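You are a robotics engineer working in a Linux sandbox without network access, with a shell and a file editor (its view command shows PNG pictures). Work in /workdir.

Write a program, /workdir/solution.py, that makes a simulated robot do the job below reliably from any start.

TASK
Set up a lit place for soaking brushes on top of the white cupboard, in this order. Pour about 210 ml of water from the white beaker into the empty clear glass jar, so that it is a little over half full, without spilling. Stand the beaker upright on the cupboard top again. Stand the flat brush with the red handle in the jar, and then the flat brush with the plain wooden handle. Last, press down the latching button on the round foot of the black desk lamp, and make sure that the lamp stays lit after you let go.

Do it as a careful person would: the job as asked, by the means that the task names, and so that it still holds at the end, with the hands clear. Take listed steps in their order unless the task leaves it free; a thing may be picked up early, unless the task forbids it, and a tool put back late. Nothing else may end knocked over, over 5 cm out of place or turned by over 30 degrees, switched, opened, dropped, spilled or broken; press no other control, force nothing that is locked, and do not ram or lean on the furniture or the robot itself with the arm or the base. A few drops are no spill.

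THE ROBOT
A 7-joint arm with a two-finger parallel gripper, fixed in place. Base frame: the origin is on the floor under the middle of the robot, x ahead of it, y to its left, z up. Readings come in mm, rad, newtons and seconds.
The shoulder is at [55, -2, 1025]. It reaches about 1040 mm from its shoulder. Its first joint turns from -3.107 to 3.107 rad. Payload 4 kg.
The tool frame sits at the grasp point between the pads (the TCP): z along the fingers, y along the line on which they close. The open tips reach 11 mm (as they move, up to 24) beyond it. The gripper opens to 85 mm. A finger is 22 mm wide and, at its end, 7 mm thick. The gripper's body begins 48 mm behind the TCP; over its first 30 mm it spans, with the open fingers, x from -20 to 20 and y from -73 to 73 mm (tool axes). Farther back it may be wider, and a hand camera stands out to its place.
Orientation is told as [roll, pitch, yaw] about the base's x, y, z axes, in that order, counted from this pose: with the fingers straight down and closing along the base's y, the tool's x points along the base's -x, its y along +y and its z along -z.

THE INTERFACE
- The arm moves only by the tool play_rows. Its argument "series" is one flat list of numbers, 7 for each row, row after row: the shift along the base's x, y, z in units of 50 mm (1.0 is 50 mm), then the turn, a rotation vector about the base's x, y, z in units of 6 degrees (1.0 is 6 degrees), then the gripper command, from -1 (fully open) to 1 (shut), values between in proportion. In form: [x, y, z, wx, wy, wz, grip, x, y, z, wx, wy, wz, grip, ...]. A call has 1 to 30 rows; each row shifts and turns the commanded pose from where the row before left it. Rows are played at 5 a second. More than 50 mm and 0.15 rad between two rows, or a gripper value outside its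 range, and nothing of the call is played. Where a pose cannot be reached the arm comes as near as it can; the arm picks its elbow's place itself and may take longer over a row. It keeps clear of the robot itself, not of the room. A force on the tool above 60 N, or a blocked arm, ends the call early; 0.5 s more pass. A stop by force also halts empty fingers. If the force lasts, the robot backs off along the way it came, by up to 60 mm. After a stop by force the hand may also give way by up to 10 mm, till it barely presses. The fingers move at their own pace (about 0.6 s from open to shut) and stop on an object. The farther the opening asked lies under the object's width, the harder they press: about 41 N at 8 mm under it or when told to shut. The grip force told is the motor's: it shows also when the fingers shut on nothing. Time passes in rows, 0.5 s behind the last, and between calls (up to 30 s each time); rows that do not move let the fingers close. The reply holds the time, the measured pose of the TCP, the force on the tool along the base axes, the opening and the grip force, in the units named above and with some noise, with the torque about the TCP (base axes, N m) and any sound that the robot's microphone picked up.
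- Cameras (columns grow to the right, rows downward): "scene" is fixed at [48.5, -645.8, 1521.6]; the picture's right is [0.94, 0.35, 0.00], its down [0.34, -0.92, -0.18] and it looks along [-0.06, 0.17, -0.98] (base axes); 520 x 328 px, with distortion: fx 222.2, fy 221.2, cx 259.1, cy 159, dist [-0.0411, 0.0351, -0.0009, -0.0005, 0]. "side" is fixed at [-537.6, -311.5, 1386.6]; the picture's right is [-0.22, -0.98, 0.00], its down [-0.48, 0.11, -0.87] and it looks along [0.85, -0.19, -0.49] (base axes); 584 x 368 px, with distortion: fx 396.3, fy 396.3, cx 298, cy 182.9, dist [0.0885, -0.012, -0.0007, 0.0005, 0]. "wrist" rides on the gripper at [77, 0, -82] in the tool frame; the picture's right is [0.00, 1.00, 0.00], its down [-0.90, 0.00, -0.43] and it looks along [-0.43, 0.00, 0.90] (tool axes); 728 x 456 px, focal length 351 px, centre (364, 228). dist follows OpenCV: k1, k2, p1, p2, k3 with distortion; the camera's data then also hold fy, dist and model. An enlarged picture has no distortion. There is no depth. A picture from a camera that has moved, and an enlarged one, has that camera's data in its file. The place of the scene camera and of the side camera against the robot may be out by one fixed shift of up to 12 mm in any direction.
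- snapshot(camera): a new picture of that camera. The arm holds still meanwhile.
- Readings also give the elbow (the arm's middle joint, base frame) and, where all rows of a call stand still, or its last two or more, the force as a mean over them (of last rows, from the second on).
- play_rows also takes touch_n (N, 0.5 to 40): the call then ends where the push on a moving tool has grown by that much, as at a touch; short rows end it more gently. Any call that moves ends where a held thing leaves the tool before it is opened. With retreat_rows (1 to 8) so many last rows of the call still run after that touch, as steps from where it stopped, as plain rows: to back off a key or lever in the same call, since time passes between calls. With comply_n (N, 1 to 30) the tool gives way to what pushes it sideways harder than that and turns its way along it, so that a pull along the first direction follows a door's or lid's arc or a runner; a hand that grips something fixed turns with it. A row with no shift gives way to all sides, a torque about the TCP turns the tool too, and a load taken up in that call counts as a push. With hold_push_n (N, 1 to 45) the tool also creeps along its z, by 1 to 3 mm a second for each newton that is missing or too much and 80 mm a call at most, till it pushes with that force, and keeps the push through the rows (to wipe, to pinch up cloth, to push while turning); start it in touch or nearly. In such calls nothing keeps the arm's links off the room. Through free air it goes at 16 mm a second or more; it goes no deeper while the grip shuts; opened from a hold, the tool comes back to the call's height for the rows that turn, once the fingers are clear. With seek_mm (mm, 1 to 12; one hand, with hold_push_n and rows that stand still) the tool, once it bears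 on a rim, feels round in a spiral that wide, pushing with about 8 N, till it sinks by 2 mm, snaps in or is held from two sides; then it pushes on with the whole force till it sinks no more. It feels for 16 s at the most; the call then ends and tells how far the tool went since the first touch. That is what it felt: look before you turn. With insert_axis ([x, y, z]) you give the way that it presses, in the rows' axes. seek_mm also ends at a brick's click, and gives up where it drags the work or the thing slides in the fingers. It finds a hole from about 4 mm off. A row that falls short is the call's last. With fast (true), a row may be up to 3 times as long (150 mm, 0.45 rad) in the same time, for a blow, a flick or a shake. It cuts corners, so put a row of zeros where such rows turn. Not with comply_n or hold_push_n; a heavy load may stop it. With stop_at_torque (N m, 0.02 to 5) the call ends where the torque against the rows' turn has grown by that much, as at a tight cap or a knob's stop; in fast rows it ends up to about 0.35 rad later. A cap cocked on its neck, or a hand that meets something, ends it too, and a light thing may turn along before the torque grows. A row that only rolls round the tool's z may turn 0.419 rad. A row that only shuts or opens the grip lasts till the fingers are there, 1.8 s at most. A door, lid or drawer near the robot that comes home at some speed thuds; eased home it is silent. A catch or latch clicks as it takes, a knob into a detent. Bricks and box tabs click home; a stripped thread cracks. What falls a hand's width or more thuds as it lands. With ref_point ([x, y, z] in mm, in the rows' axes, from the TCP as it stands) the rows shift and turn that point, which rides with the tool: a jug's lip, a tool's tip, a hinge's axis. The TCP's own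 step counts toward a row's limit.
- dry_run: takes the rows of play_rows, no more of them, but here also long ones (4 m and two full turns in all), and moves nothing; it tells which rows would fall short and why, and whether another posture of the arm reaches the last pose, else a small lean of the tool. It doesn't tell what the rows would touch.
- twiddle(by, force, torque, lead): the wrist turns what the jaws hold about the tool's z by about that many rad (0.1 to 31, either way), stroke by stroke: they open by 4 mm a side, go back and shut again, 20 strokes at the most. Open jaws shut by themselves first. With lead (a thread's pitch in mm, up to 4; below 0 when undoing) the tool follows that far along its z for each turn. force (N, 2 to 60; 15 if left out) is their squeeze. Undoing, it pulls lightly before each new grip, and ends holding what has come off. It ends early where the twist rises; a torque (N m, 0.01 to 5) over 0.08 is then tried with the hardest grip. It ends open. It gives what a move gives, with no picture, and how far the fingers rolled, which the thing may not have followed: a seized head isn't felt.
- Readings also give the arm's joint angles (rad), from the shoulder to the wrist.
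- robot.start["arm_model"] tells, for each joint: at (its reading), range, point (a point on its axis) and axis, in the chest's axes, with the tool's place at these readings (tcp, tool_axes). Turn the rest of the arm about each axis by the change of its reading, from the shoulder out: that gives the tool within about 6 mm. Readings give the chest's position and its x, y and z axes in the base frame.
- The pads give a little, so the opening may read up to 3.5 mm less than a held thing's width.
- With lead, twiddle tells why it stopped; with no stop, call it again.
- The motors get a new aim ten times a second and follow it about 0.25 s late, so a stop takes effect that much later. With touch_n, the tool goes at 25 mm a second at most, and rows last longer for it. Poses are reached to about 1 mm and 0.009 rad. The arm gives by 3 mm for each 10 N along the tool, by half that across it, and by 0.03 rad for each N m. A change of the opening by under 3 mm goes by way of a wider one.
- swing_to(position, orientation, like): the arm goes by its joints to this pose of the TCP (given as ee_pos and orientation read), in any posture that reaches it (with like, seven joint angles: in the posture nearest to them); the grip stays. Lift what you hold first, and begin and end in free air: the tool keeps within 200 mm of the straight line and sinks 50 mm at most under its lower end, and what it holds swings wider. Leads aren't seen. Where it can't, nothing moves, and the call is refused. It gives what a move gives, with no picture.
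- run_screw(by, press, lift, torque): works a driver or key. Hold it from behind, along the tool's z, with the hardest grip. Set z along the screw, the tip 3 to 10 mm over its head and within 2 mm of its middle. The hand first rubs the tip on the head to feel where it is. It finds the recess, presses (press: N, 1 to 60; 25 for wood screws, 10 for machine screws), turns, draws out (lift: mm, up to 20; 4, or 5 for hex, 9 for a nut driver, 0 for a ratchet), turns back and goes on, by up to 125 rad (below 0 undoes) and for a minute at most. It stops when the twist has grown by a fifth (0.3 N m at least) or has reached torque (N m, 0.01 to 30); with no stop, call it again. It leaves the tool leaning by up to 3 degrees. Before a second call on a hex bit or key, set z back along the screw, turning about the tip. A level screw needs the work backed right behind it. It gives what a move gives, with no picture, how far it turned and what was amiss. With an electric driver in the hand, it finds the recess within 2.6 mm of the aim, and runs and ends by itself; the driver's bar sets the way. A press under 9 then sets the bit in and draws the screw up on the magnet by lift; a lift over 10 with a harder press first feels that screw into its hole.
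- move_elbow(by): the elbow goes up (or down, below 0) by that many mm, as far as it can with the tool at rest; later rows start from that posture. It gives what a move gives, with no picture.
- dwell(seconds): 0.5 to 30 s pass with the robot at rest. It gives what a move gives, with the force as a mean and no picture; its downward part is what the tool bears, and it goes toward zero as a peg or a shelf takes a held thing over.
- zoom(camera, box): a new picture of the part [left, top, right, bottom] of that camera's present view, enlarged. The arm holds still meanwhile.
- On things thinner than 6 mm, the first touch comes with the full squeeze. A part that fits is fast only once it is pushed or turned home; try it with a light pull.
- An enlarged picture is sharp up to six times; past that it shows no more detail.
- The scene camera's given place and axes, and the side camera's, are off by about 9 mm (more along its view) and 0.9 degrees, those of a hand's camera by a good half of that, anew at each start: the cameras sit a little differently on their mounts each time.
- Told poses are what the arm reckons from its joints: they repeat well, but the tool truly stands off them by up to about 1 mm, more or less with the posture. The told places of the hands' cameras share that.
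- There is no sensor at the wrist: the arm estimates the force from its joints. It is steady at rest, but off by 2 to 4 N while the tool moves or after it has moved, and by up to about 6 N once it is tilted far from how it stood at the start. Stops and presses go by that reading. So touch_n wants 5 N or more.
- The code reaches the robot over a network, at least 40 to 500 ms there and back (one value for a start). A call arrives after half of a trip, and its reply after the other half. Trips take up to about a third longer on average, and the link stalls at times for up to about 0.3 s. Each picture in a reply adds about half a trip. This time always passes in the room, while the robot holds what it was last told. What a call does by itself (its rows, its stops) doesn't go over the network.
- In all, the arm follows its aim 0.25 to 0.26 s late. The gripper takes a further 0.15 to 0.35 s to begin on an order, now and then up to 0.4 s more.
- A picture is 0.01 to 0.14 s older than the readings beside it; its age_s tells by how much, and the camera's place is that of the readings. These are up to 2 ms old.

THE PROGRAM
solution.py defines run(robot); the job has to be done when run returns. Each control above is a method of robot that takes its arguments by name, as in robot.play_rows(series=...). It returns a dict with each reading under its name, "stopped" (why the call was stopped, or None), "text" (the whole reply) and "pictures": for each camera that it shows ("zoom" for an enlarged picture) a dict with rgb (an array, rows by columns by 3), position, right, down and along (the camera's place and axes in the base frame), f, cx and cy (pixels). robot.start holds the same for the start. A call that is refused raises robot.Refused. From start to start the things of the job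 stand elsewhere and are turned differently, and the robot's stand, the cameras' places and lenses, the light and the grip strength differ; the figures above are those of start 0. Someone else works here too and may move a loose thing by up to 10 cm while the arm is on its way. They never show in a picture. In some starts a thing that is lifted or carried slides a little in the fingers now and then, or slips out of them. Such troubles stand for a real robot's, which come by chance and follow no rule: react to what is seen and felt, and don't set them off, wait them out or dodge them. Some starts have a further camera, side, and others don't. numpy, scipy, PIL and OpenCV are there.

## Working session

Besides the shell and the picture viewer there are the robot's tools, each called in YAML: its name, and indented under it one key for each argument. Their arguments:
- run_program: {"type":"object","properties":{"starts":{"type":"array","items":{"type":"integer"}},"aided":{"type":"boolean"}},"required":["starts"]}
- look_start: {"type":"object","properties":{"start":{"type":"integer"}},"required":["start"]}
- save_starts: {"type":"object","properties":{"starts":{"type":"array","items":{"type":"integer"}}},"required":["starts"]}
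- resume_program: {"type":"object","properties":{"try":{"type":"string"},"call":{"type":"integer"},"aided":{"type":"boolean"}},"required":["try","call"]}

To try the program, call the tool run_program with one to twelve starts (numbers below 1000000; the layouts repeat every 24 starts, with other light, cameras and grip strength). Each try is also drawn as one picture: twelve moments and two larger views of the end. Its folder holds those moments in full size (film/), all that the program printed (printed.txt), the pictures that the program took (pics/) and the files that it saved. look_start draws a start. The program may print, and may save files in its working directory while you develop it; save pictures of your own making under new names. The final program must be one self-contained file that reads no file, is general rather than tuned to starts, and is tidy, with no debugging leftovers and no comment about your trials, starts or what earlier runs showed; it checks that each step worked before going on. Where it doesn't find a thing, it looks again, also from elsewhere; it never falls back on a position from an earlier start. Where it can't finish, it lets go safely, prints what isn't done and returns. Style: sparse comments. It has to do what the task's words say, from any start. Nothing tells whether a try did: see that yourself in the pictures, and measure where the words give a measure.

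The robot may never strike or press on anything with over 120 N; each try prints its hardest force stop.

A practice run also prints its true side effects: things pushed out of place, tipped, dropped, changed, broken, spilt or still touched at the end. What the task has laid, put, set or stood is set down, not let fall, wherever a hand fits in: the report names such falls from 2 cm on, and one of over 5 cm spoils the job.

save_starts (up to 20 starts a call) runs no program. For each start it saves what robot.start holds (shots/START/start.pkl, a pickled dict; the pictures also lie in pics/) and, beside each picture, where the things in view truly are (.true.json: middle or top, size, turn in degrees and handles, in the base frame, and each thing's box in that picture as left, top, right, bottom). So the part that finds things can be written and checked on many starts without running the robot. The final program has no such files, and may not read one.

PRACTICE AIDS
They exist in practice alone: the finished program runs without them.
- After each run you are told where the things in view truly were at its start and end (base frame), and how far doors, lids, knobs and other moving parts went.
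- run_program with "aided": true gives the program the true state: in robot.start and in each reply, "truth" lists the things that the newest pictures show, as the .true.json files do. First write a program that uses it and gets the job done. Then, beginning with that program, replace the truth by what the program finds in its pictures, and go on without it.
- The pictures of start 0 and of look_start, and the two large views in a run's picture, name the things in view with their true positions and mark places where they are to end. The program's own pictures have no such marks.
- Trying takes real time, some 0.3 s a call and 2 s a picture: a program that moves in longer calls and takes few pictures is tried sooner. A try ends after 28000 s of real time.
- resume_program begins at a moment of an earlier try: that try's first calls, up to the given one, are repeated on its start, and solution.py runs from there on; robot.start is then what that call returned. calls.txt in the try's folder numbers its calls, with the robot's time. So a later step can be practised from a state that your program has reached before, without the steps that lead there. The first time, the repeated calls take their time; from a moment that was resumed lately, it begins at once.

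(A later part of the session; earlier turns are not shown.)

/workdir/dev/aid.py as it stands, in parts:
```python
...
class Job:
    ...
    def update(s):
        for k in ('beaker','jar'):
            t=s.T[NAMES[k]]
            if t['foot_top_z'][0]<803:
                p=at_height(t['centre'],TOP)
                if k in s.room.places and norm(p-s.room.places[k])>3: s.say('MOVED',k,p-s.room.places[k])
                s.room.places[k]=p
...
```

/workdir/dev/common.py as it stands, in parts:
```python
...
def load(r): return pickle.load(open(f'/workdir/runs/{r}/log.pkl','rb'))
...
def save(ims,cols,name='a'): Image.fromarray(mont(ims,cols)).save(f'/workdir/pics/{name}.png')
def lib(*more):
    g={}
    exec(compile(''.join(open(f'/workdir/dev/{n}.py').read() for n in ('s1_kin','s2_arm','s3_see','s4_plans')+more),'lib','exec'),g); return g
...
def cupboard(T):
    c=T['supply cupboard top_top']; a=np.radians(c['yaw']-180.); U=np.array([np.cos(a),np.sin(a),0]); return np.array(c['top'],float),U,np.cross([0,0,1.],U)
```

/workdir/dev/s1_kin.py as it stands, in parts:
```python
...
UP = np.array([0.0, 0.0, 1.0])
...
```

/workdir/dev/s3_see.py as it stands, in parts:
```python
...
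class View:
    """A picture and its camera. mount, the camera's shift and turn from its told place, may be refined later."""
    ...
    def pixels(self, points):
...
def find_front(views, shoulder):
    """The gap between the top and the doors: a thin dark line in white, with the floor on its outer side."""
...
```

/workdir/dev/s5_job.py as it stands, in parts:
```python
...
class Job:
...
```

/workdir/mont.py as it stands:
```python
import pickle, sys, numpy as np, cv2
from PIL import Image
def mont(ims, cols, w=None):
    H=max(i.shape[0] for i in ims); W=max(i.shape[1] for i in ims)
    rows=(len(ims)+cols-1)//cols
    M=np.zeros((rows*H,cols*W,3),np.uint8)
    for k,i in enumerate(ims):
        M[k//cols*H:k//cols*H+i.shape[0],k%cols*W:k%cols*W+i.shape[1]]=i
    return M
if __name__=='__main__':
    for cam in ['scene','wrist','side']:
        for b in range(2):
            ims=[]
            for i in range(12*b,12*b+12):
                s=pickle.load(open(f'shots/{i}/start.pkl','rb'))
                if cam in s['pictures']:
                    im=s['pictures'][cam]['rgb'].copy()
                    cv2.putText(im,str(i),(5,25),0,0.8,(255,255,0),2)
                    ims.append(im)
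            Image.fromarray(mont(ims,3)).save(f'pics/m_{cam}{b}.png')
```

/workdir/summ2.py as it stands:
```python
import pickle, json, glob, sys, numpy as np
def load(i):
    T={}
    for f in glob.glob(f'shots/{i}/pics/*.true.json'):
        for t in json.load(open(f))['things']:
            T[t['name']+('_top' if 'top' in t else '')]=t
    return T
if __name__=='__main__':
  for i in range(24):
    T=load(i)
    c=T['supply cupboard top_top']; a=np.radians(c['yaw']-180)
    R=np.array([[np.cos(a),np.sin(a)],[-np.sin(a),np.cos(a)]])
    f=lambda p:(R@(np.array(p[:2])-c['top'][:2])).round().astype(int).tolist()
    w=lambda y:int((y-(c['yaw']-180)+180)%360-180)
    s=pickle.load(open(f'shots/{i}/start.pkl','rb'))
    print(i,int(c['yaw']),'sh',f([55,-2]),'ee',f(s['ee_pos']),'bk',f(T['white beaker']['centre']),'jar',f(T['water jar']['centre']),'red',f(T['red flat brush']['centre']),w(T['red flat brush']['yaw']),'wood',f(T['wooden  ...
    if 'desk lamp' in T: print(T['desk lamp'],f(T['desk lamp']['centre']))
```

run_program:
  starts: [138,139,140,141,142,143,144,145,146,147,148,149]

```text
start 138: the program ran to its end; ended at 240 s after 122 calls; force stops 0; side effects: beaker tipped; spilled 350 ml or g; beaker was dropped, not set down; something was spilt; picture: runs/026_start138/film.png
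truly, at the start (base frame, mm): white beaker middle [361.0, -517.0, 860.0], turned 139.0 degrees; water jar middle [444.0, -435.0, 847.0], turned 161.0 degrees; supply cupboard top top [529.0, -175.0, 800.0], turned -135.0 degrees; red flat brush middle [479.0, -51.0, 805.0], turned 115.0 degrees; wooden paste brush middle [600.0, -237.0, 805.0], turned 4.0 degrees; desk lamp switch middle [715.0, -74.0, 822.0], slid to -0.0 (shut 0.0, open 2.0); paint rag middle [396.0, -218.0, 801.0], its own corners [[250.0, -220.0, 801.0], [387.0, -358.0, 801.0], [528.0, -221.0, 801.0], [392.0, -83.0, 802.0]], 100% lying open
truly, at the end (base frame, mm): white beaker middle [-192.0, -891.0, 45.0], turned -32.0 degrees; water jar middle [444.0, -435.0, 847.0], turned 161.0 degrees; supply cupboard top top [529.0, -175.0, 800.0], turned -135.0 degrees; red flat brush middle [479.0, -51.0, 805.0], turned 115.0 degrees; water jar top [444.0, -435.0, 805.0], turned 161.0 degrees; wooden paste brush middle [600.0, -237.0, 805.0], turned 4.0 degrees; desk lamp switch middle [715.0, -74.0, 822.0], slid to -0.0 (shut 0.0, open 2.0); paint rag middle [396.0, -218.0, 801.0], its own corners [[250.0, -220.0, 801.0], [387.0, -358.0, 801.0], [528.0, -221.0, 801.0], [392.0, -83.0, 802.0]], 100% lying open
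truly, parts that move: desk lamp switch slides from 0 (shut) to 2 (open) mm: -0 at the start, -0 to -0 on the way, -0 at the end; right supply cupboard door turns from 0 (shut) to 108 (open) degrees: 0 at the start, 0 to 0 on the way, 0 at the end
Pouring was interrupted: the arm was stopped on its way.
The beaker has slipped out of the fingers.
Trying again: the beaker is not to be seen.
Stopped: the beaker is not to be seen. Not done: pouring the water and standing the beaker down; standing the red brush in the jar; standing the wooden brush in the jar; switching the lamp on; checking that the brushes still stand.

start 139: the program ran to its end; ended at 295 s after 150 calls; force stops 0; side effects: none; picture: runs/026_start139/film.png
truly, at the start (base frame, mm): white beaker middle [-1.0, -381.0, 860.0], turned 141.0 degrees; water jar middle [88.0, -641.0, 847.0], turned -95.0 degrees; supply cupboard top top [350.0, -498.0, 800.0], turned 180.0 degrees; red flat brush middle [427.0, -535.0, 805.0], turned 98.0 degrees; water jar top [88.0, -641.0, 805.0], turned -95.0 degrees; wooden paste brush middle [323.0, -582.0, 805.0], turned -107.0 degrees
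truly, at the end (base frame, mm): white beaker middle [-1.0, -381.0, 860.0], turned 141.0 degrees; water jar middle [88.0, -641.0, 847.0], turned -95.0 degrees; supply cupboard top top [350.0, -498.0, 800.0], turned 180.0 degrees; red flat brush middle [65.0, -634.0, 886.0], turned -13.0 degrees; water jar top [88.0, -641.0, 805.0], turned -95.0 degrees; wooden paste brush middle [71.0, -669.0, 900.0], turned 60.0 degrees; desk lamp switch middle [553.0, -558.0, 822.0], slid to -0.0 (shut 0.0, open 2.0); paint rag middle [225.0, -434.0, 801.0], its own corners [[121.0, -332.0, 801.0], [120.0, -527.0, 801.0], [316.0, -529.0, 802.0], [318.0, -335.0, 802.0]], 100% lying open
truly, parts that move: desk lamp switch slides from 0 (shut) to 2 (open) mm: -0 at the start, -0 to 1.6 on the way, -0 at the end; right supply cupboard door turns from 0 (shut) to 108 (open) degrees: 0 at the start, 0 to 0 on the way, 0 at the end; left supply cupboard door turns from 0 (shut) to 108 (open) degrees: 0 at the start, 0 to 0 on the way, 0 at the end
The jar holds about 208 ml.
Both brushes stand in the water and the lamp is lit.

start 140: the program ran to its end; ended at 297 s after 158 calls; force stops 0; side effects: none; picture: runs/026_start140/film.png
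truly, at the start (base frame, mm): white beaker middle [171.0, -317.0, 860.0], turned 155.0 degrees; water jar middle [439.0, -396.0, 847.0], turned -65.0 degrees; supply cupboard top top [458.0, -175.0, 800.0], turned -135.0 degrees; red flat brush middle [460.0, -83.0, 805.0], turned -61.0 degrees; water jar top [439.0, -396.0, 805.0], turned -65.0 degrees; wooden paste brush middle [583.0, -230.0, 805.0], turned 88.0 degrees; paint rag middle [325.0, -218.0, 801.0], its own corners [[179.0, -220.0, 801.0], [316.0, -358.0, 801.0], [457.0, -221.0, 802.0], [321.0, -83.0, 802.0]], 100% lying open
truly, at the end (base frame, mm): white beaker middle [173.0, -320.0, 860.0], turned 150.0 degrees; water jar middle [439.0, -396.0, 847.0], turned -65.0 degrees; supply cupboard top top [458.0, -175.0, 800.0], turned -135.0 degrees; red flat brush middle [457.0, -381.0, 886.0], turned -139.0 degrees; water jar top [439.0, -396.0, 805.0], turned -65.0 degrees; wooden paste brush middle [470.0, -404.0, 904.0], turned 168.0 degrees; desk lamp switch middle [644.0, -74.0, 822.0], slid to -0.0 (shut 0.0, open 2.0); paint rag middle [325.0, -218.0, 801.0], its own corners [[179.0, -220.0, 801.0], [316.0, -358.0, 801.0], [457.0, -221.0, 802.0], [321.0, -83.0, 802.0]], 100% lying open
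truly, parts that move: desk lamp switch slides from 0 (shut) to 2 (open) mm: -0 at the start, -0 to 1.6 on the way, -0 at the end; right supply cupboard door turns from 0 (shut) to 108 (open) degrees: 0 at the start, 0 to 0 on the way, 0 at the end; left supply cupboard door turns from 0 (shut) to 108 (open) degrees: 0 at the start, 0 to 0 on the way, 0 at the end
The jar holds about 208 ml.
Both brushes stand in the water and the lamp is lit.

start 141: the program ran to its end; ended at 333 s after 165 calls; force stops 0; side effects: none; picture: runs/026_start141/film.png
truly, at the start (base frame, mm): white beaker middle [173.0, -249.0, 860.0], turned 119.0 degrees; water jar middle [402.0, -370.0, 847.0], turned -37.0 degrees; supply cupboard top top [529.0, -104.0, 800.0], turned -135.0 degrees; red flat brush middle [578.0, -16.0, 805.0], turned -31.0 degrees; water jar top [402.0, -370.0, 805.0], turned -37.0 degrees; wooden paste brush middle [515.0, -260.0, 805.0], turned -6.0 degrees; paint rag middle [396.0, -148.0, 801.0], its own corners [[250.0, -149.0, 801.0], [387.0, -287.0, 801.0], [528.0, -150.0, 802.0], [391.0, -12.0, 802.0]], 100% lying open
truly, at the end (base frame, mm): white beaker middle [173.0, -249.0, 860.0], turned 119.0 degrees; water jar middle [402.0, -370.0, 847.0], turned -37.0 degrees; supply cupboard top top [529.0, -104.0, 800.0], turned -135.0 degrees; red flat brush middle [578.0, -16.0, 805.0], turned -31.0 degrees; water jar top [402.0, -370.0, 805.0], turned -37.0 degrees; wooden paste brush middle [515.0, -260.0, 805.0], turned -6.0 degrees; desk lamp switch middle [715.0, -3.0, 822.0], slid to -0.0 (shut 0.0, open 2.0); desk lamp middle [697.0, 81.0, 1028.0], turned -135.0 degrees
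truly, parts that move: desk lamp switch slides from 0 (shut) to 2 (open) mm: -0 at the start, -0 to -0 on the way, -0 at the end
Trying again: the beaker is not to be seen.
Trying again: the arm was stopped on its way.
Stopped: the beaker is not to be seen. Not done: finding the things; pouring the water and standing the beaker down; standing the red brush in the jar; standing the wooden brush in the jar; switching the lamp on; checking that the brushes still stand.

start 142: the program ran to its end; ended at 320 s after 153 calls; force stops 0; side effects: none; picture: runs/026_start142/film.png
truly, at the start (base frame, mm): white beaker middle [227.0, -370.0, 860.0], turned 140.0 degrees; water jar middle [410.0, -378.0, 847.0], turned 64.0 degrees; supply cupboard top top [494.0, -140.0, 800.0], turned -135.0 degrees; red flat brush middle [473.0, -31.0, 805.0], turned 177.0 degrees; water jar top [410.0, -378.0, 805.0], turned 64.0 degrees; wooden paste brush middle [576.0, -223.0, 805.0], turned -115.0 degrees; paint rag middle [360.0, -183.0, 801.0], its own corners [[214.0, -184.0, 801.0], [351.0, -323.0, 801.0], [492.0, -186.0, 802.0], [356.0, -47.0, 802.0]], 100% lying open
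truly, at the end (base frame, mm): white beaker middle [225.0, -368.0, 860.0], turned 141.0 degrees; water jar middle [410.0, -378.0, 847.0], turned 64.0 degrees; supply cupboard top top [494.0, -140.0, 800.0], turned -135.0 degrees; red flat brush middle [433.0, -378.0, 887.0], turned 180.0 degrees; water jar top [410.0, -378.0, 805.0], turned 64.0 degrees; wooden paste brush middle [412.0, -410.0, 904.0], turned 99.0 degrees; desk lamp switch middle [680.0, -38.0, 822.0], slid to -0.0 (shut 0.0, open 2.0); paint rag middle [360.0, -183.0, 801.0], its own corners [[214.0, -184.0, 801.0], [351.0, -323.0, 801.0], [492.0, -186.0, 802.0], [356.0, -47.0, 802.0]], 100% lying open
truly, parts that move: desk lamp switch slides from 0 (shut) to 2 (open) mm: -0 at the start, -0 to 1.6 on the way, -0 at the end; left supply cupboard door turns from 0 (shut) to 108 (open) degrees: 0 at the start, 0 to 0 on the way, 0 at the end; right supply cupboard door turns from 0 (shut) to 108 (open) degrees: 0 at the start, 0 to 0 on the way, 0 at the end
The jar holds about 208 ml.
Trying again: the arm was stopped on its way.
The red brush has slipped out of the fingers.
Both brushes stand in the water and the lamp is lit.

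start 143: the program ran to its end; ended at 268 s after 134 calls; force stops 0; side effects: none; picture: runs/026_start143/film.png
truly, at the start (base frame, mm): white beaker middle [274.0, -483.0, 860.0], turned 172.0 degrees; water jar middle [435.0, -549.0, 847.0], turned 38.0 degrees; supply cupboard top top [529.0, -246.0, 800.0], turned -135.0 degrees; red flat brush middle [545.0, -129.0, 805.0], turned 149.0 degrees; water jar top [435.0, -549.0, 805.0], turned 38.0 degrees; wooden paste brush middle [542.0, -301.0, 806.0], turned -33.0 degrees; desk lamp switch middle [715.0, -144.0, 822.0], slid to -0.0 (shut 0.0, open 2.0); paint rag middle [396.0, -289.0, 801.0], its own corners [[250.0, -290.0, 801.0], [387.0, -429.0, 801.0], [528.0, -292.0, 801.0], [392.0, -153.0, 802.0]], 100% lying open
truly, at the end (base frame, mm): white beaker middle [275.0, -483.0, 860.0], turned 173.0 degrees; water jar middle [435.0, -549.0, 847.0], turned 38.0 degrees; supply cupboard top top [529.0, -246.0, 800.0], turned -135.0 degrees; red flat brush middle [416.0, -564.0, 886.0], turned 34.0 degrees; water jar top [435.0, -549.0, 805.0], turned 38.0 degrees; wooden paste brush middle [444.0, -580.0, 903.0], turned 104.0 degrees; desk lamp switch middle [715.0, -144.0, 822.0], slid to -0.0 (shut 0.0, open 2.0); paint rag middle [396.0, -289.0, 801.0], its own corners [[250.0, -291.0, 801.0], [387.0, -429.0, 801.0], [528.0, -291.0, 802.0], [391.0, -153.0, 802.0]], 100% lying open
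truly, parts that move: desk lamp switch slides from 0 (shut) to 2 (open) mm: -0 at the start, -0 to 1.6 on the way, -0 at the end; right supply cupboard door turns from 0 (shut) to 108 (open) degrees: 0 at the start, 0 to 0 on the way, 0 at the end; left supply cupboard door turns from 0 (shut) to 108 (open) degrees: 0 at the start, 0 to 0 on the way, 0 at the end
The jar holds about 212 ml.
Both brushes stand in the water and the lamp is lit.

start 144: the program ran to its end; ended at 275 s after 141 calls; force stops 0; side effects: none; picture: runs/026_start144/film.png
truly, at the start (base frame, mm): white beaker middle [29.0, -477.0, 860.0], turned -25.0 degrees; water jar middle [243.0, -741.0, 847.0], turned -20.0 degrees; supply cupboard top top [350.0, -598.0, 800.0], turned 180.0 degrees; red flat brush middle [429.0, -552.0, 805.0], turned 89.0 degrees; water jar top [243.0, -741.0, 805.0], turned -20.0 degrees; wooden paste brush middle [341.0, -625.0, 805.0], turned -81.0 degrees; desk lamp switch middle [553.0, -658.0, 822.0], slid to -0.0 (shut 0.0, open 2.0); paint rag middle [225.0, -534.0, 801.0], its own corners [[121.0, -432.0, 801.0], [120.0, -627.0, 801.0], [316.0, -630.0, 802.0], [318.0, -435.0, 802.0]], 100% lying open
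truly, at the end (base frame, mm): white beaker middle [28.0, -488.0, 860.0], turned -12.0 degrees; water jar middle [243.0, -741.0, 847.0], turned -20.0 degrees; supply cupboard top top [350.0, -598.0, 800.0], turned 180.0 degrees; red flat brush middle [221.0, -748.0, 886.0], turned 20.0 degrees; water jar top [243.0, -741.0, 805.0], turned -20.0 degrees; wooden paste brush middle [240.0, -773.0, 903.0], turned 81.0 degrees; desk lamp switch middle [553.0, -658.0, 822.0], slid to -0.0 (shut 0.0, open 2.0); paint rag middle [225.0, -535.0, 801.0], its own corners [[121.0, -432.0, 801.0], [120.0, -627.0, 801.0], [316.0, -630.0, 802.0], [319.0, -436.0, 802.0]], 100% lying open
truly, parts that move: desk lamp switch slides from 0 (shut) to 2 (open) mm: -0 at the start, -0 to 2 on the way, -0 at the end; right supply cupboard door turns from 0 (shut) to 108 (open) degrees: 0 at the start, 0 to 0 on the way, 0 at the end; left supply cupboard door turns from 0 (shut) to 108 (open) degrees: 0 at the start, 0 to 0 on the way, 0 at the end
The jar holds about 211 ml.
Both brushes stand in the water and the lamp is lit.

start 145: the program ran to its end; ended at 303 s after 137 calls; force stops 0; side effects: none; picture: runs/026_start145/film.png
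truly, at the start (base frame, mm): white beaker middle [447.0, -575.0, 860.0], turned 49.0 degrees; water jar middle [555.0, -496.0, 847.0], turned -101.0 degrees; supply cupboard top top [600.0, -246.0, 800.0], turned -135.0 degrees; red flat brush middle [615.0, -72.0, 805.0], turned 137.0 degrees; water jar top [555.0, -496.0, 805.0], turned -101.0 degrees; wooden paste brush middle [629.0, -355.0, 805.0], turned -46.0 degrees; desk lamp switch middle [786.0, -144.0, 822.0], slid to -0.0 (shut 0.0, open 2.0); paint rag middle [466.0, -289.0, 801.0], its own corners [[320.0, -290.0, 801.0], [457.0, -429.0, 801.0], [598.0, -292.0, 801.0], [462.0, -153.0, 802.0]], 100% lying open
truly, at the end (base frame, mm): white beaker middle [446.0, -578.0, 860.0], turned 47.0 degrees; water jar middle [555.0, -496.0, 847.0], turned -101.0 degrees; supply cupboard top top [600.0, -246.0, 800.0], turned -135.0 degrees; red flat brush middle [533.0, -507.0, 886.0], turned 32.0 degrees; water jar top [555.0, -496.0, 805.0], turned -101.0 degrees; wooden paste brush middle [565.0, -527.0, 903.0], turned 111.0 degrees; desk lamp switch middle [786.0, -144.0, 822.0], slid to -0.0 (shut 0.0, open 2.0); paint rag middle [467.0, -289.0, 801.0], its own corners [[320.0, -291.0, 801.0], [458.0, -429.0, 801.0], [599.0, -292.0, 802.0], [462.0, -153.0, 802.0]], 100% lying open
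truly, parts that move: desk lamp switch slides from 0 (shut) to 2 (open) mm: -0 at the start, -0 to 2 on the way, -0 at the end; left supply cupboard door turns from 0 (shut) to 108 (open) degrees: 0 at the start, 0 to 0 on the way, 0 at the end; right supply cupboard door turns from 0 (shut) to 108 (open) degrees: 0 at the start, 0 to 0 on the way, 0 at the end
The jar holds about 210 ml.
Both brushes stand in the water and the lamp is lit.

start 146: the program ran to its end; ended at 320 s after 165 calls; force stops 0; side effects: none; picture: runs/026_start146/film.png
truly, at the start (base frame, mm): white beaker middle [56.0, -640.0, 860.0], turned 12.0 degrees; water jar middle [95.0, -426.0, 847.0], turned 135.0 degrees; supply cupboard top top [400.0, -498.0, 800.0], turned -180.0 degrees; red flat brush middle [504.0, -543.0, 805.0], turned -98.0 degrees; water jar top [95.0, -426.0, 805.0], turned 135.0 degrees; wooden paste brush middle [273.0, -590.0, 805.0], turned 85.0 degrees; desk lamp switch middle [603.0, -558.0, 822.0], slid to -0.0 (shut 0.0, open 2.0); paint rag middle [275.0, -434.0, 801.0], its own corners [[171.0, -332.0, 801.0], [170.0, -527.0, 801.0], [367.0, -529.0, 802.0], [368.0, -335.0, 802.0]], 100% lying open
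truly, at the end (base frame, mm): white beaker middle [55.0, -640.0, 860.0], turned 13.0 degrees; water jar middle [95.0, -426.0, 847.0], turned 135.0 degrees; supply cupboard top top [400.0, -498.0, 800.0], turned -180.0 degrees; red flat brush middle [115.0, -437.0, 887.0], turned 150.0 degrees; water jar top [95.0, -426.0, 805.0], turned 135.0 degrees; wooden paste brush middle [122.0, -409.0, 904.0], turned -156.0 degrees; desk lamp switch middle [603.0, -558.0, 822.0], slid to -0.0 (shut 0.0, open 2.0); paint rag middle [275.0, -434.0, 801.0], its own corners [[171.0, -332.0, 801.0], [170.0, -527.0, 801.0], [367.0, -529.0, 802.0], [368.0, -335.0, 802.0]], 100% lying open
truly, parts that move: desk lamp switch slides from 0 (shut) to 2 (open) mm: -0 at the start, -0 to 1.5 on the way, -0 at the end; left supply cupboard door turns from 0 (shut) to 108 (open) degrees: 0 at the start, 0 to 0 on the way, 0 at the end; right supply cupboard door turns from 0 (shut) to 108 (open) degrees: 0 at the start, 0 to 0 on the way, 0 at the end
The jar holds about 208 ml.
Both brushes stand in the water and the lamp is lit.

start 147: the program ran to its end; ended at 330 s after 160 calls; force stops 0; side effects: none; picture: runs/026_start147/film.png
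truly, at the start (base frame, mm): white beaker middle [383.0, -505.0, 860.0], turned 106.0 degrees; water jar middle [578.0, -457.0, 847.0], turned 2.0 degrees; supply cupboard top top [600.0, -246.0, 800.0], turned -135.0 degrees; red flat brush middle [573.0, -120.0, 805.0], turned -45.0 degrees; water jar top [578.0, -457.0, 805.0], turned 2.0 degrees; wooden paste brush middle [613.0, -290.0, 805.0], turned 127.0 degrees; desk lamp switch middle [786.0, -144.0, 822.0], slid to -0.0 (shut 0.0, open 2.0); paint rag middle [466.0, -289.0, 801.0], its own corners [[320.0, -290.0, 801.0], [457.0, -429.0, 801.0], [598.0, -292.0, 802.0], [462.0, -153.0, 802.0]], 100% lying open
truly, at the end (base frame, mm): white beaker middle [384.0, -504.0, 860.0], turned 108.0 degrees; water jar middle [578.0, -457.0, 847.0], turned 2.0 degrees; supply cupboard top top [600.0, -246.0, 800.0], turned -135.0 degrees; red flat brush middle [599.0, -446.0, 886.0], turned -155.0 degrees; water jar top [578.0, -457.0, 805.0], turned 2.0 degrees; wooden paste brush middle [599.0, -482.0, 901.0], turned 129.0 degrees; desk lamp switch middle [786.0, -144.0, 822.0], slid to -0.0 (shut 0.0, open 2.0); paint rag middle [466.0, -289.0, 801.0], its own corners [[320.0, -290.0, 801.0], [457.0, -429.0, 801.0], [598.0, -292.0, 802.0], [462.0, -153.0, 802.0]], 100% lying open
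truly, parts that move: desk lamp switch slides from 0 (shut) to 2 (open) mm: -0 at the start, -0 to 2 on the way, -0 at the end; right supply cupboard door turns from 0 (shut) to 108 (open) degrees: 0 at the start, 0 to 0 on the way, 0 at the end; left supply cupboard door turns from 0 (shut) to 108 (open) degrees: 0 at the start, 0 to 0 on the way, 0 at the end
The jar holds about 207 ml.
Both brushes stand in the water and the lamp is lit.

start 148: the program ran to its end; ended at 358 s after 160 calls; force stops 0; side effects: none; picture: runs/026_start148/film.png
truly, at the start (base frame, mm): white beaker middle [67.0, -451.0, 860.0], turned 47.0 degrees; water jar middle [145.0, -621.0, 847.0], turned 152.0 degrees; supply cupboard top top [400.0, -498.0, 800.0], turned 180.0 degrees; red flat brush middle [471.0, -467.0, 805.0], turned 109.0 degrees; water jar top [145.0, -621.0, 805.0], turned 152.0 degrees; wooden paste brush middle [366.0, -640.0, 805.0], turned 10.0 degrees; desk lamp switch middle [603.0, -558.0, 822.0], slid to -0.0 (shut 0.0, open 2.0)
truly, at the end (base frame, mm): white beaker middle [66.0, -452.0, 860.0], turned 45.0 degrees; water jar middle [145.0, -621.0, 847.0], turned 151.0 degrees; supply cupboard top top [400.0, -498.0, 800.0], turned 180.0 degrees; red flat brush middle [123.0, -628.0, 886.0], turned 15.0 degrees; water jar top [145.0, -621.0, 805.0], turned 151.0 degrees; wooden paste brush middle [137.0, -651.0, 905.0], turned 70.0 degrees; desk lamp switch middle [603.0, -558.0, 822.0], slid to -0.0 (shut 0.0, open 2.0); paint rag middle [275.0, -434.0, 801.0], its own corners [[171.0, -332.0, 801.0], [170.0, -527.0, 801.0], [366.0, -529.0, 802.0], [368.0, -335.0, 802.0]], 100% lying open
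truly, parts that move: desk lamp switch slides from 0 (shut) to 2 (open) mm: -0 at the start, -0 to 2 on the way, -0 at the end; right supply cupboard door turns from 0 (shut) to 108 (open) degrees: 0 at the start, 0 to 0 on the way, 0 at the end; left supply cupboard door turns from 0 (shut) to 108 (open) degrees: 0 at the start, 0 to 0 on the way, 0 at the end
The jar holds about 209 ml.
Both brushes stand in the water and the lamp is lit.

start 149: the program ran to its end; ended at 298 s after 154 calls; force stops 0; side effects: none; picture: runs/026_start149/film.png
truly, at the start (base frame, mm): white beaker middle [265.0, -460.0, 860.0], turned -1.0 degrees; water jar middle [424.0, -561.0, 847.0], turned 127.0 degrees; supply cupboard top top [564.0, -281.0, 800.0], turned -135.0 degrees; red flat brush middle [654.0, -180.0, 805.0], turned 137.0 degrees; water jar top [424.0, -561.0, 805.0], turned 127.0 degrees; wooden paste brush middle [651.0, -368.0, 805.0], turned -109.0 degrees; desk lamp switch middle [750.0, -180.0, 822.0], slid to -0.0 (shut 0.0, open 2.0); paint rag middle [431.0, -324.0, 801.0], its own corners [[285.0, -326.0, 801.0], [422.0, -464.0, 801.0], [563.0, -327.0, 802.0], [427.0, -189.0, 802.0]], 100% lying open; desk lamp middle [732.0, -96.0, 1028.0], turned -135.0 degrees
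truly, at the end (base frame, mm): white beaker middle [263.0, -459.0, 860.0], turned -1.0 degrees; water jar middle [424.0, -561.0, 847.0], turned 127.0 degrees; supply cupboard top top [564.0, -281.0, 800.0], turned -135.0 degrees; red flat brush middle [411.0, -580.0, 886.0], turned 58.0 degrees; water jar top [424.0, -561.0, 805.0], turned 127.0 degrees; wooden paste brush middle [440.0, -588.0, 904.0], turned 117.0 degrees; paint rag middle [431.0, -324.0, 801.0], its own corners [[285.0, -326.0, 801.0], [422.0, -464.0, 801.0], [563.0, -327.0, 802.0], [427.0, -189.0, 802.0]], 100% lying open
truly, parts that move: desk lamp switch slides from 0 (shut) to 2 (open) mm: -0 at the start, -0 to 1.5 on the way, -0 at the end; right supply cupboard door turns from 0 (shut) to 108 (open) degrees: 0 at the start, 0 to 0 on the way, 0 at the end; left supply cupboard door turns from 0 (shut) to 108 (open) degrees: 0 at the start, 0 to 0 on the way, 0 at the end
The jar holds about 210 ml.
Both brushes stand in the water and the lamp is lit.
```

```bash
cd /workdir/dev; grep -v -E "search_ring|= find |> find " ../runs/026_start138/out.txt | cut -c1-190 | sed -n '/fill_jar/,$p' | head -40; echo ------; cut -c1-170 ../runs/026_start141/out.txt | head -90; grep -n "stopped\|heard" ../runs/026_start141/out.txt | cut -c1-250
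```

```text
   27 > fill_jar 
   27  > water_in beaker
   31    pic 7 call 16
   31    spot beaker True [ 360.68 -517.01  920.  ] 
   31   = water_level V7 beaker [ 360.68 -51 -> 70.87 
   35    pic 8 call 18
   35    spot beaker True [ 360.76 -517.28  920.  ] 
   35   = water_level V8 beaker [ 360.76 -51 -> 71.20 
   35  = water_in  -> 366.22 
   35  > take_beaker 
   35   = plan_beaker  -> ((160,-1,35),[-0.75  0.41  0.    1.63  0.7   0.96 -1.54],-11.77) 
   36   play_rows call 19 at [ 318.2 -433.9 1031.2] F [0.1, 1.3, -3.0] op 42.5 
   42   pic 9 call 22
   42   spot beaker True [ 360.96 -517.15  920.  ] 
   45   play_rows call 23 at [ 317.8 -501.3  908.2] F [-1.4, 0.1, -3.7] op 42.5 
   46   play_rows call 24 at [ 318.  -501.4  909.6] F [-0.8, 0.0, -0.4] op 8.8 
   48   pic 10 call 26
   48   = beaker_in_hand V10 ([ 317.6 -501.4  9 -> ([  5.18 -44.18  -6.97],R) 
   50   play_rows call 27 at [ 317.8 -500.8 1033.7] F [0.4, 1.1, -3.8] op 0.0 stopped in row 5: the held thing left the tool; the commanded pose is now the measured one heard: thud
   50   ! take_beaker Failed('the arm was stopped on its way')
   50  > recover 
   52   dwell call 28 at [ 317.8 -500.8 1033.5] F [0.2, 1.0, -3.4] op 0.0  heard: thud
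   53   play_rows call 29 at [ 317.8 -500.8 1033.5] F [0.1, 1.0, -3.3] op 42.2 
   54   play_rows call 30 at [ 317.7 -501.6 1032.5] F [-0.1, 1.2, -4.1] op 42.2 
   57   pic 11 call 32
   57   spot jar True [ 444.06 -434.17  895.  ] 
   57  > water_in beaker
   60    pic 12 call 34
   60    spot beaker False [ 360.96 -517.15  920.  ] 
   66    pic 13 call 37
   66    spot beaker False [ 360.96 -517.15  920.  ] 
   66    > sweep (beaker) -50 60
   68     pic 14 call 39
   68     spot foot True [766.24 -64.3  812.  ] 
   70     pic 15 call 41
   70     spot foot True [757.22 -67.6  812.  ] 
   73     pic 16 call 43
   73     spot foot True [765.22 -63.6  812.  ] 
   73     spot beaker False [ 360.96 -517.15  920.  ] 
   73    = sweep  -> (V14,V15,V16) 1.6s
------
    0 > find_cupboard 
    0  = find_front (V) [  55.9    -3.58 1 -> ([ 253.09 -144.96  800.  ],[-0.96  0.29  0.  ]) 
    0  = search_ring V step84 [ 453.54 -126 -> ([712.53   1.3  812.  ],84.00,0.67) 
    0  = search_ring V step84 [ 453.54 -126 -> ([728.56  19.38 812.  ],88.20,0.23) 
    0  = search_ring V step84 [ 453.54 -126 -> ([ 142.29 -402.71  812.  ],84.00,0.24) 
    0 > survey 
    0  > sweep (jar,beaker)
    7   pic 0 call 2
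    7   = search_ring V0 step84 [712.53   1. -> ([764.53  -4.7  812.  ],84.00,0.94) 
    7   spot foot True [765.23  -4.23 812.  ] 
    9   pic 1 call 4
    9   = search_ring V1 step84 [765.23  -4. -> ([651.23  -0.23 812.  ],81.90,0.11) 
    9   spot foot False [765.23  -4.23 812.  ] 
   17   pic 2 call 7
   17   = search_ring V2 step84 [765.23  -4. -> ([767.23   3.77 812.  ],86.10,0.82) 
   17   spot foot True [767.23   3.77 812.  ] 
   17   = search_ring V0 band37 [468.47 -77. -> ([ 402.14 -370.6   895.  ],36.46,0.65) 
   17   = search_ring V1 band37 [477.66 -47. -> ([ 400.85 -371.28  895.  ],35.53,0.28) 
   17   = search_ring V2 band37 [522.2   96. -> ([ 400.68 -371.8   895.  ],37.40,0.33) 
   17   spot jar True [ 402.2  -371.12  895.  ] 
   17   = search_ring V0 step45 [468.47 -77. -> ([ 416.15 -369.97  920.  ],43.88,0.34) 
   17   = search_ring V1 step45 [477.66 -47. -> ([ 251.92 -242.52  920.  ],43.88,0.36) 
   17   = search_ring V2 step45 [522.2   96. -> ([406.18 216.33 920.  ],47.25,0.42) 
   17   spot beaker False None 
   17  = sweep  -> (V0,V1,V2) 2.7s
   17  > find jar 190 8
   30   pic 3 call 12
   30   = search_ring V3 band37 [ 402.2  -37 -> ([ 400.12 -374.24  895.  ],37.40,0.86) 
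   30   spot jar True [ 399.69 -374.03  895.  ] 
   30  = find  -> V3 
   30  > find jar 240 30 (R)
   36   pic 4 call 14
   36   = search_ring V4 band37 [ 399.69 -37 -> ([ 408.01 -372.99  895.  ],37.40,0.82) 
   36   spot jar True [ 407.76 -373.36  895.  ] 
   36  = find  -> V4 
   36  > find beaker 190 8
   36   > sweep (beaker) 120 0
   40    pic 5 call 16
   40    = search_ring V5 step84 [767.23   3. -> ([763.23  -4.23 812.  ],84.00,0.95) 
   40    spot foot True [764.23  -4.02 812.  ] 
   44    pic 6 call 19
   44    = search_ring V6 step84 [764.23  -4. -> ([654.23   3.98 812.  ],81.90,0.11) 
   44    spot foot False [764.23  -4.02 812.  ] 
   53    pic 7 call 23
   53    = search_ring V7 step84 [764.23  -4. -> ([766.23   5.98 812.  ],86.10,0.95) 
   53    spot foot True [766.23   5.98 812.  ] 
   53    = search_ring V5 step45 [503.55  36. -> ([ 561.6  -274.46  920.  ],42.75,0.30) 
   53    = search_ring V6 step45 [498.58  20. -> ([317.54 170.72 920.  ],42.75,0.31) 
   53    = search_ring V7 step45 [556.99 209. -> ([416.85 215.12 920.  ],46.12,0.38) 
   53    spot beaker False None 
   53   = sweep  -> (V5,V6,V7) 1.9s
   53   > sweep (beaker) 120 0
   65    pic 8 call 28
   65    = search_ring V8 step84 [766.23   5. -> ([764.23  -4.02 812.  ],86.10,0.95) 
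   65    spot foot True [764.16  -3.83 812.  ] 
   69    pic 9 call 31
   69    = search_ring V9 step84 [764.16  -3. -> ([650.16   6.17 812.  ],81.90,0.13) 
   69    spot foot False [764.16  -3.83 812.  ] 
   69    REFUSED swing_to it found no way there; nothing moved
   78    pic 10 call 35
   78    = search_ring V10 step84 [764.16  -3 -> ([766.16   4.17 812.  ],86.10,0.94) 
   78    spot foot True [766.16   4.17 812.  ] 
   78    = search_ring V8 step45 [503.88  37. -> ([ 561.67 -274.23  920.  ],42.75,0.30) 
   78    = search_ring V9 step45 [498.32  19. -> ([ 536.14 -234.54  920.  ],42.75,0.31) 
   78    = search_ring V10 step45 [556.87 209 -> ([381.2  174.11 920.  ],45.00,0.41) 
   78    spot beaker False None 
   78   = sweep  -> (V8,V9,V10) 1.9s
   78   > sweep (beaker) -50 60
   86    pic 11 call 39
   86    = search_ring V11 step84 [766.16   4 -> ([764.16  -1.83 812.  ],86.10,0.97) 
   86    spot foot True [764.16  -1.83 812.  ] 
   90    pic 12 call 41
   90    = search_ring V12 step84 [764.16  -1 -> ([650.16 -13.83 812.  ],88.20,0.04) 
   90    spot foot False [764.16  -1.83 812.  ] 
   92    pic 13 call 43
   92    = search_ring V13 step84 [764.16  -1 -> ([650.16  14.17 812.  ],86.10,0.09) 
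   92    spot foot False [764.16  -1.83 812.  ] 
   92    = search_ring V11 step45 [ 453.81 -1 -> ([408.12  34.36 920.  ],42.75,0.35) 
   92    = search_ring V12 step45 [463.76 -92 -> ([ 262.17 -236.14  920.  ],42.75,0.36) 
   92    = search_ring V13 step45 [521.35  94 -> ([400.22  71.47 920.  ],45.00,0.26) 
   92    spot beaker False None 
   92   = sweep  -> (V11,V12,V13) 1.7s
   92   > sweep (beaker) -50 60
   96    pic 14 call 45
   96    = search_ring V14 step84 [764.16  -1 -> ([764.16  -5.83 812.  ],86.10,0.95) 
   96    spot foot True [765.37  -6.58 812.  ] 
  100    pic 15 call 47
  100    = search_ring V15 step84 [765.37  -6 -> ([651.37   1.42 812.  ],88.20,0.04) 
  100    spot foot False [765.37  -6.58 812.  ] 
  102    pic 16 call 49
165:  169   ! sweep Failed('the arm was stopped on its way')
166:  169  ! survey Failed('the arm was stopped on its way')
```

View /workdir/runs/026_start138/film.png

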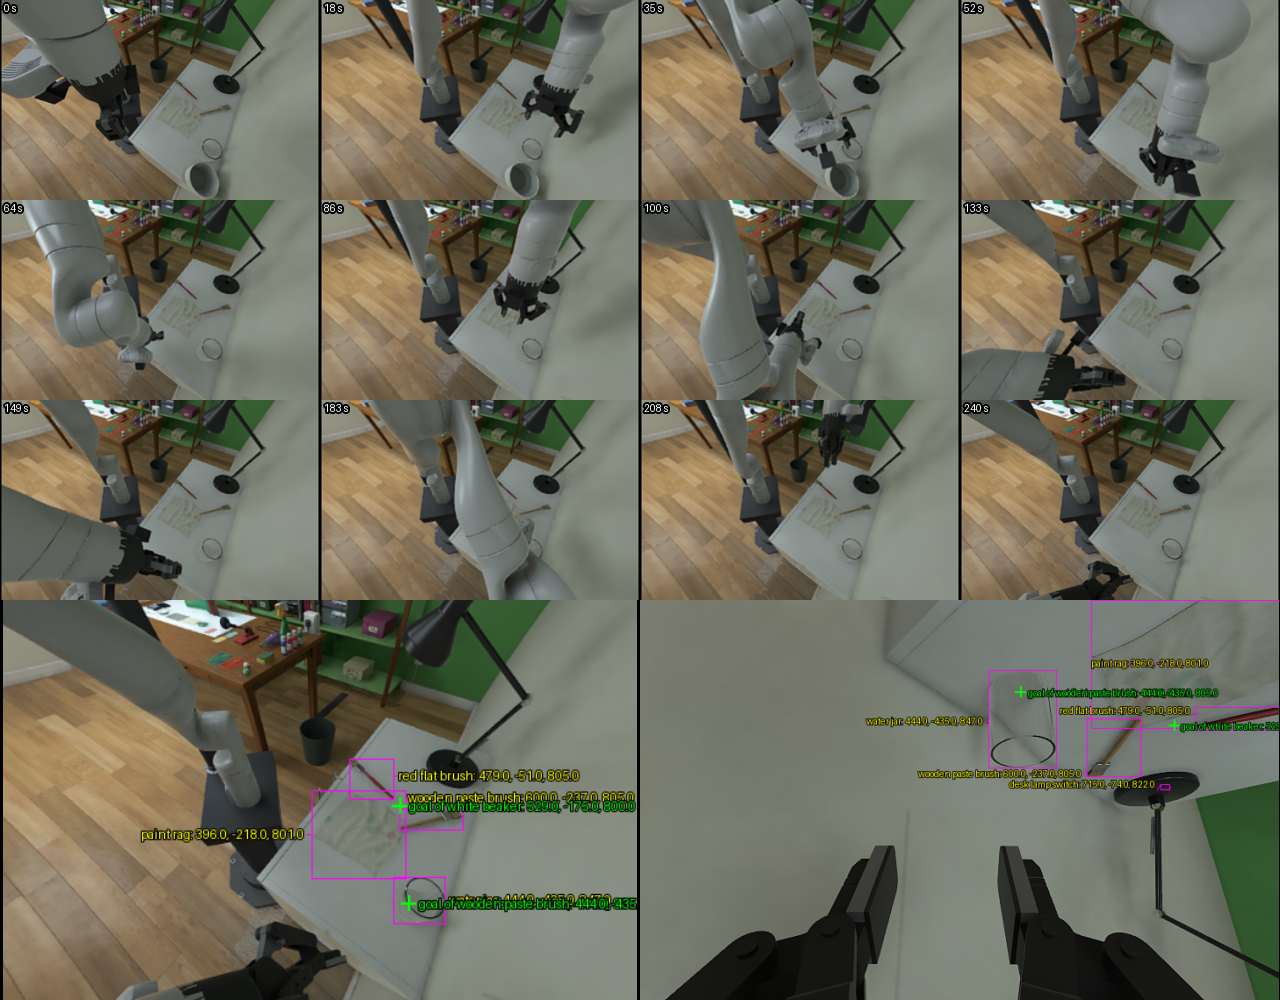

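```bash
cd /workdir/dev; ls ../runs/026_start141 ../runs/026_start141/pics | head -30; cat t_front.py; sed -n 155,168p ../runs/026_start141/out.txt | cut -c1-200; grep -n -A3 -B3 "swing_to" ../runs/026_start141/calls.txt | sed -n '1,12p' | cut -c1-250
```

```text
../runs/026_start141:
calls.txt
film
film.png
log.pkl
out.txt
pics
printed.txt
solution.py

../runs/026_start141/pics:
000_scene.json
000_scene.png
000_side.json
000_side.png
000_wrist.json
000_wrist.png
003_wrist.json
003_wrist.png
005_wrist.json
005_wrist.png
009_wrist.json
009_wrist.png
016_wrist.json
016_wrist.png
019_wrist.json
019_wrist.png
021_wrist.json
021_wrist.png
025_wrist.json
from common import *
globals().update(lib('s5_job')); import summ2, time, glob, os
os.chdir('/workdir')
class R: pass
for i in sorted(int(f.split('/')[1]) for f in glob.glob('shots/*/start.pkl')):
    s=pickle.load(open(f'shots/{i}/start.pkl','rb')); T=summ2.load(i); C,U,V=cupboard(T); r=R(); r.start=s
    j=Job(r); j.eye.find_cupboard(); e=j.room.places['foot']-C-250*U+90*V; feet=[]
    for cam,p in s['pictures'].items():
        w=View(p,np.zeros(6),j.arm.measured,85) if cam=='wrist' else View(p)
        c,rad,share=search_ring(w,RINGS['foot'],*j.eye.strip(j.arm.kinematics.shoulder,900))
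        feet.append(f"{cam[:2]} {share:.2f} {norm((c-C-250*U+90*V)[:2]):4.0f}")
    print(i,f'{e@U:.0f} {e@V:.0f}',*feet,end=' || ' if i%2==0 else '\n')
  160    = search_ring V28 step45 [521.64  94 -> ([406.97 215.92 920.  ],47.25,0.41) 
  160    spot beaker False None 
  160   = sweep  -> (V26,V27,V28) 1.7s
  160   ! find Failed('the beaker is not to be seen')
  160  ! survey Failed('the beaker is not to be seen')
  160 > recover 
  164  play_rows call 80 at [ 461.8  225.6 1075.8] F [-1.5, -0.5, 0.9] op 85.2 
  164 > survey 
  164  > sweep (jar,beaker)
  164   REFUSED swing_to it found no way there; nothing moved
  169   ! sweep Failed('the arm was stopped on its way')
  169  ! survey Failed('the arm was stopped on its way')
  169 > recover 
  172  play_rows call 84 at [ 294.     0.3 1364.5] F [-2.6, -0.2, 0.7] op 85.2 
1:1 7.3 s swing_to
2-2 7.6 s snapshot
3:3 9.3 s swing_to
4-4 9.6 s snapshot
5:5 13.8 s swing_to
6:6 17.1 s swing_to
7-7 17.3 s snapshot
8:8 22.0 s swing_to
9:9 23.8 s swing_to
10:10 27.3 s swing_to
11:11 30.5 s swing_to
12-12 30.8 s snapshot
```

save_starts:
  starts: [141,138]

```text
shots/141: start.pkl, pics/000_scene.true.json, pics/000_wrist.true.json, pics/000_side.true.json
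shots/138: start.pkl, pics/000_scene.true.json, pics/000_wrist.true.json, pics/000_side.true.json
```

```bash
cd /workdir; python3 -c "
import cv2,numpy as np
a=cv2.imread('shots/141/pics/000_wrist.png'); b=cv2.imread('shots/141/pics/000_scene.png')
b=cv2.resize(b,(728,456)); cv2.imwrite('pics/a.png',np.hstack([a,b]))"
```

```text
(no output)
```

View /workdir/pics/a.png

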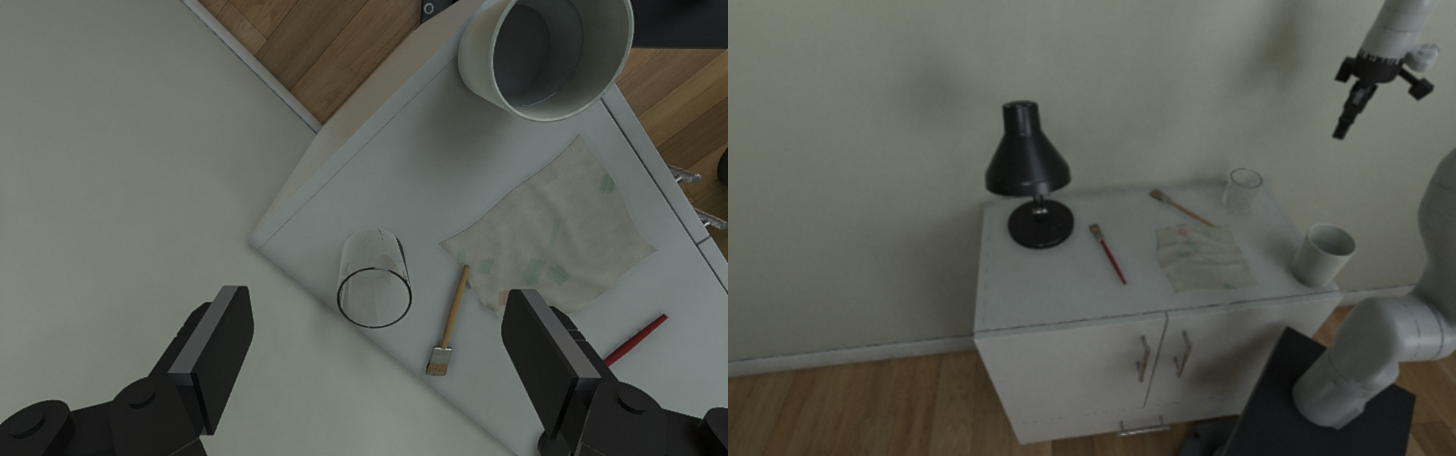

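```bash
cd /workdir/dev; cat > t_front2.py <<'E'
from common import *
import summ2, os
globals().update(lib('s5_job'))
os.chdir('/workdir')
class R: pass
i=int(sys.argv[1]); s=pickle.load(open(f'shots/{i}/start.pkl','rb')); T=summ2.load(i); C,U,V=cupboard(T); r=R(); r.start=s
j=Job(r); view=View(s['pictures']['wrist'],np.zeros(6),j.arm.measured,85)
light = np.nan_to_num(view.light, nan=-3)
around = ndimage.grey_closing(light, 5)
line = (around - light > 0.07) & (around > -0.55) & (ndimage.minimum_filter(np.nan_to_num(view.grey), 3) > 0.5)
im=s['pictures']['wrist']['rgb'].copy(); im[line]=(255,0,0)
m,out=find_front([view],j.arm.kinematics.shoulder); print(m,out,C,U,V)
w=np.cross(out,UP)
for t in np.arange(-400,400,10): cv2.circle(im,tuple(int(v) for v in view.pixels(m+w*t)),1,(0,255,255),-1)
Image.fromarray(cv2.resize(im,None,fx=2,fy=2,interpolation=cv2.INTER_NEAREST)).save('pics/a.png')
E
python3 t_front2.py 141
```

```text
[ 253.09 -144.96  800.  ] [-0.96  0.29  0.  ] [ 529. -104.  800.] [0.71 0.71 0.  ] [-0.71  0.71  0.  ]
```

View /workdir/pics/a.png

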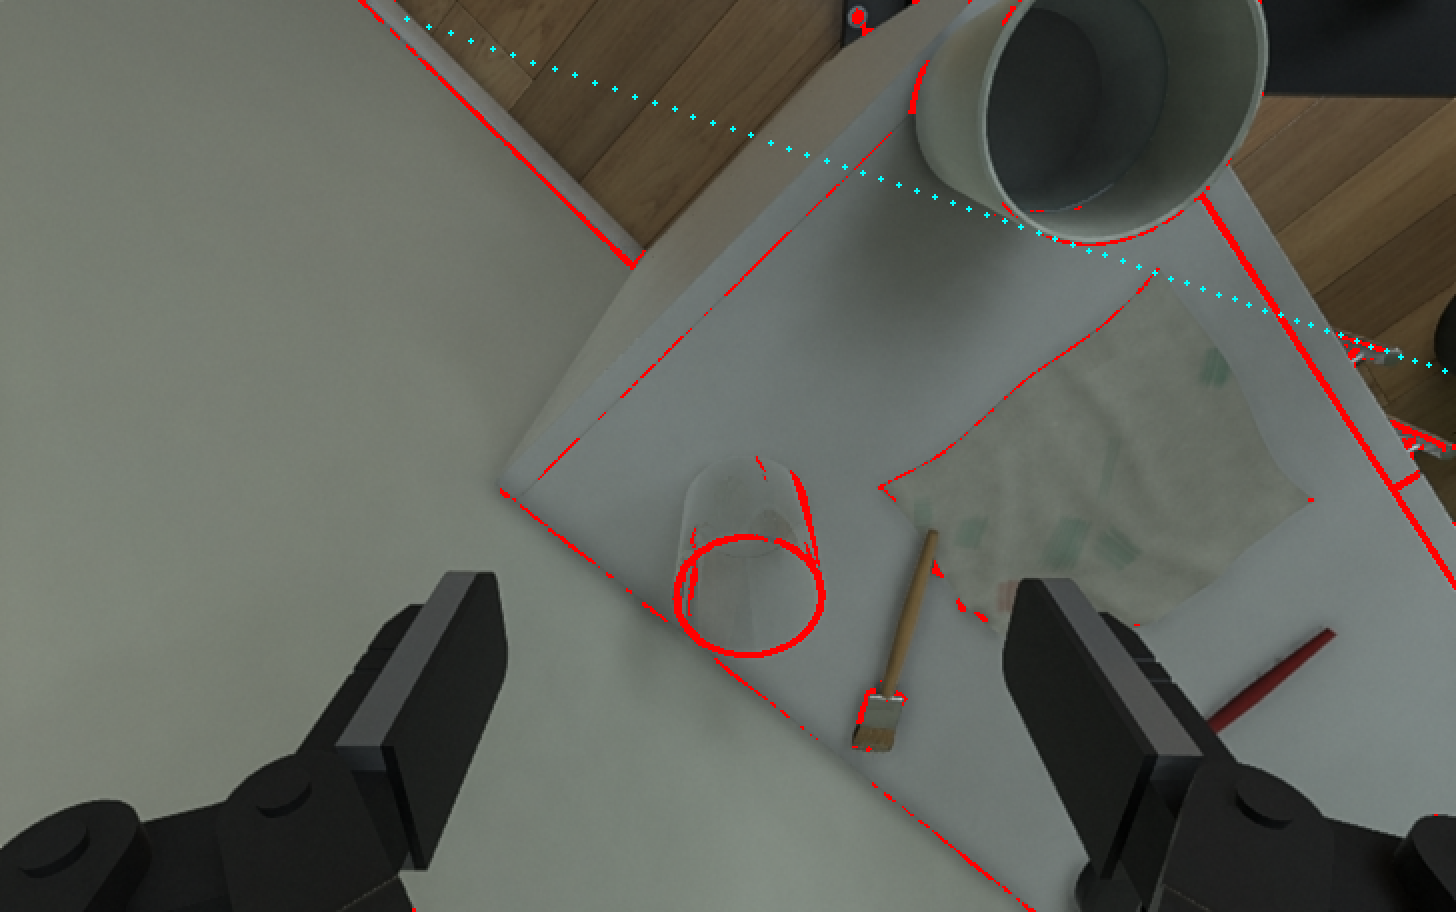

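save_starts:
  starts: [200,201,202,203,204,205,206,207,208,209,210,211,212,213,214,215,216,217,218,219]

```text
shots/200: start.pkl, pics/000_scene.true.json, pics/000_wrist.true.json, pics/000_side.true.json
shots/201: start.pkl, pics/000_scene.true.json, pics/000_wrist.true.json, pics/000_side.true.json
shots/202: start.pkl, pics/000_scene.true.json, pics/000_wrist.true.json, pics/000_side.true.json
shots/203: start.pkl, pics/000_scene.true.json, pics/000_wrist.true.json, pics/000_side.true.json
shots/204: start.pkl, pics/000_scene.true.json, pics/000_wrist.true.json, pics/000_side.true.json
shots/205: start.pkl, pics/000_scene.true.json, pics/000_wrist.true.json, pics/000_side.true.json
shots/206: start.pkl, pics/000_scene.true.json, pics/000_wrist.true.json, pics/000_side.true.json
shots/207: start.pkl, pics/000_scene.true.json, pics/000_wrist.true.json, pics/000_side.true.json
shots/208: start.pkl, pics/000_scene.true.json, pics/000_wrist.true.json, pics/000_side.true.json
shots/209: start.pkl, pics/000_scene.true.json, pics/000_wrist.true.json, pics/000_side.true.json
shots/210: start.pkl, pics/000_scene.true.json, pics/000_wrist.true.json, pics/000_side.true.json
shots/211: start.pkl, pics/000_scene.true.json, pics/000_wrist.true.json, pics/000_side.true.json
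shots/212: start.pkl, pics/000_scene.true.json, pics/000_wrist.true.json, pics/000_side.true.json
shots/213: start.pkl, pics/000_scene.true.json, pics/000_wrist.true.json, pics/000_side.true.json
shots/214: start.pkl, pics/000_scene.true.json, pics/000_wrist.true.json, pics/000_side.true.json
shots/215: start.pkl, pics/000_scene.true.json, pics/000_wrist.true.json, pics/000_side.true.json
shots/216: start.pkl, pics/000_scene.true.json, pics/000_wrist.true.json, pics/000_side.true.json
shots/217: start.pkl, pics/000_scene.true.json, pics/000_wrist.true.json, pics/000_side.true.json
shots/218: start.pkl, pics/000_scene.true.json, pics/000_wrist.true.json, pics/000_side.true.json
shots/219: start.pkl, pics/000_scene.true.json, pics/000_wrist.true.json, pics/000_side.true.json
```

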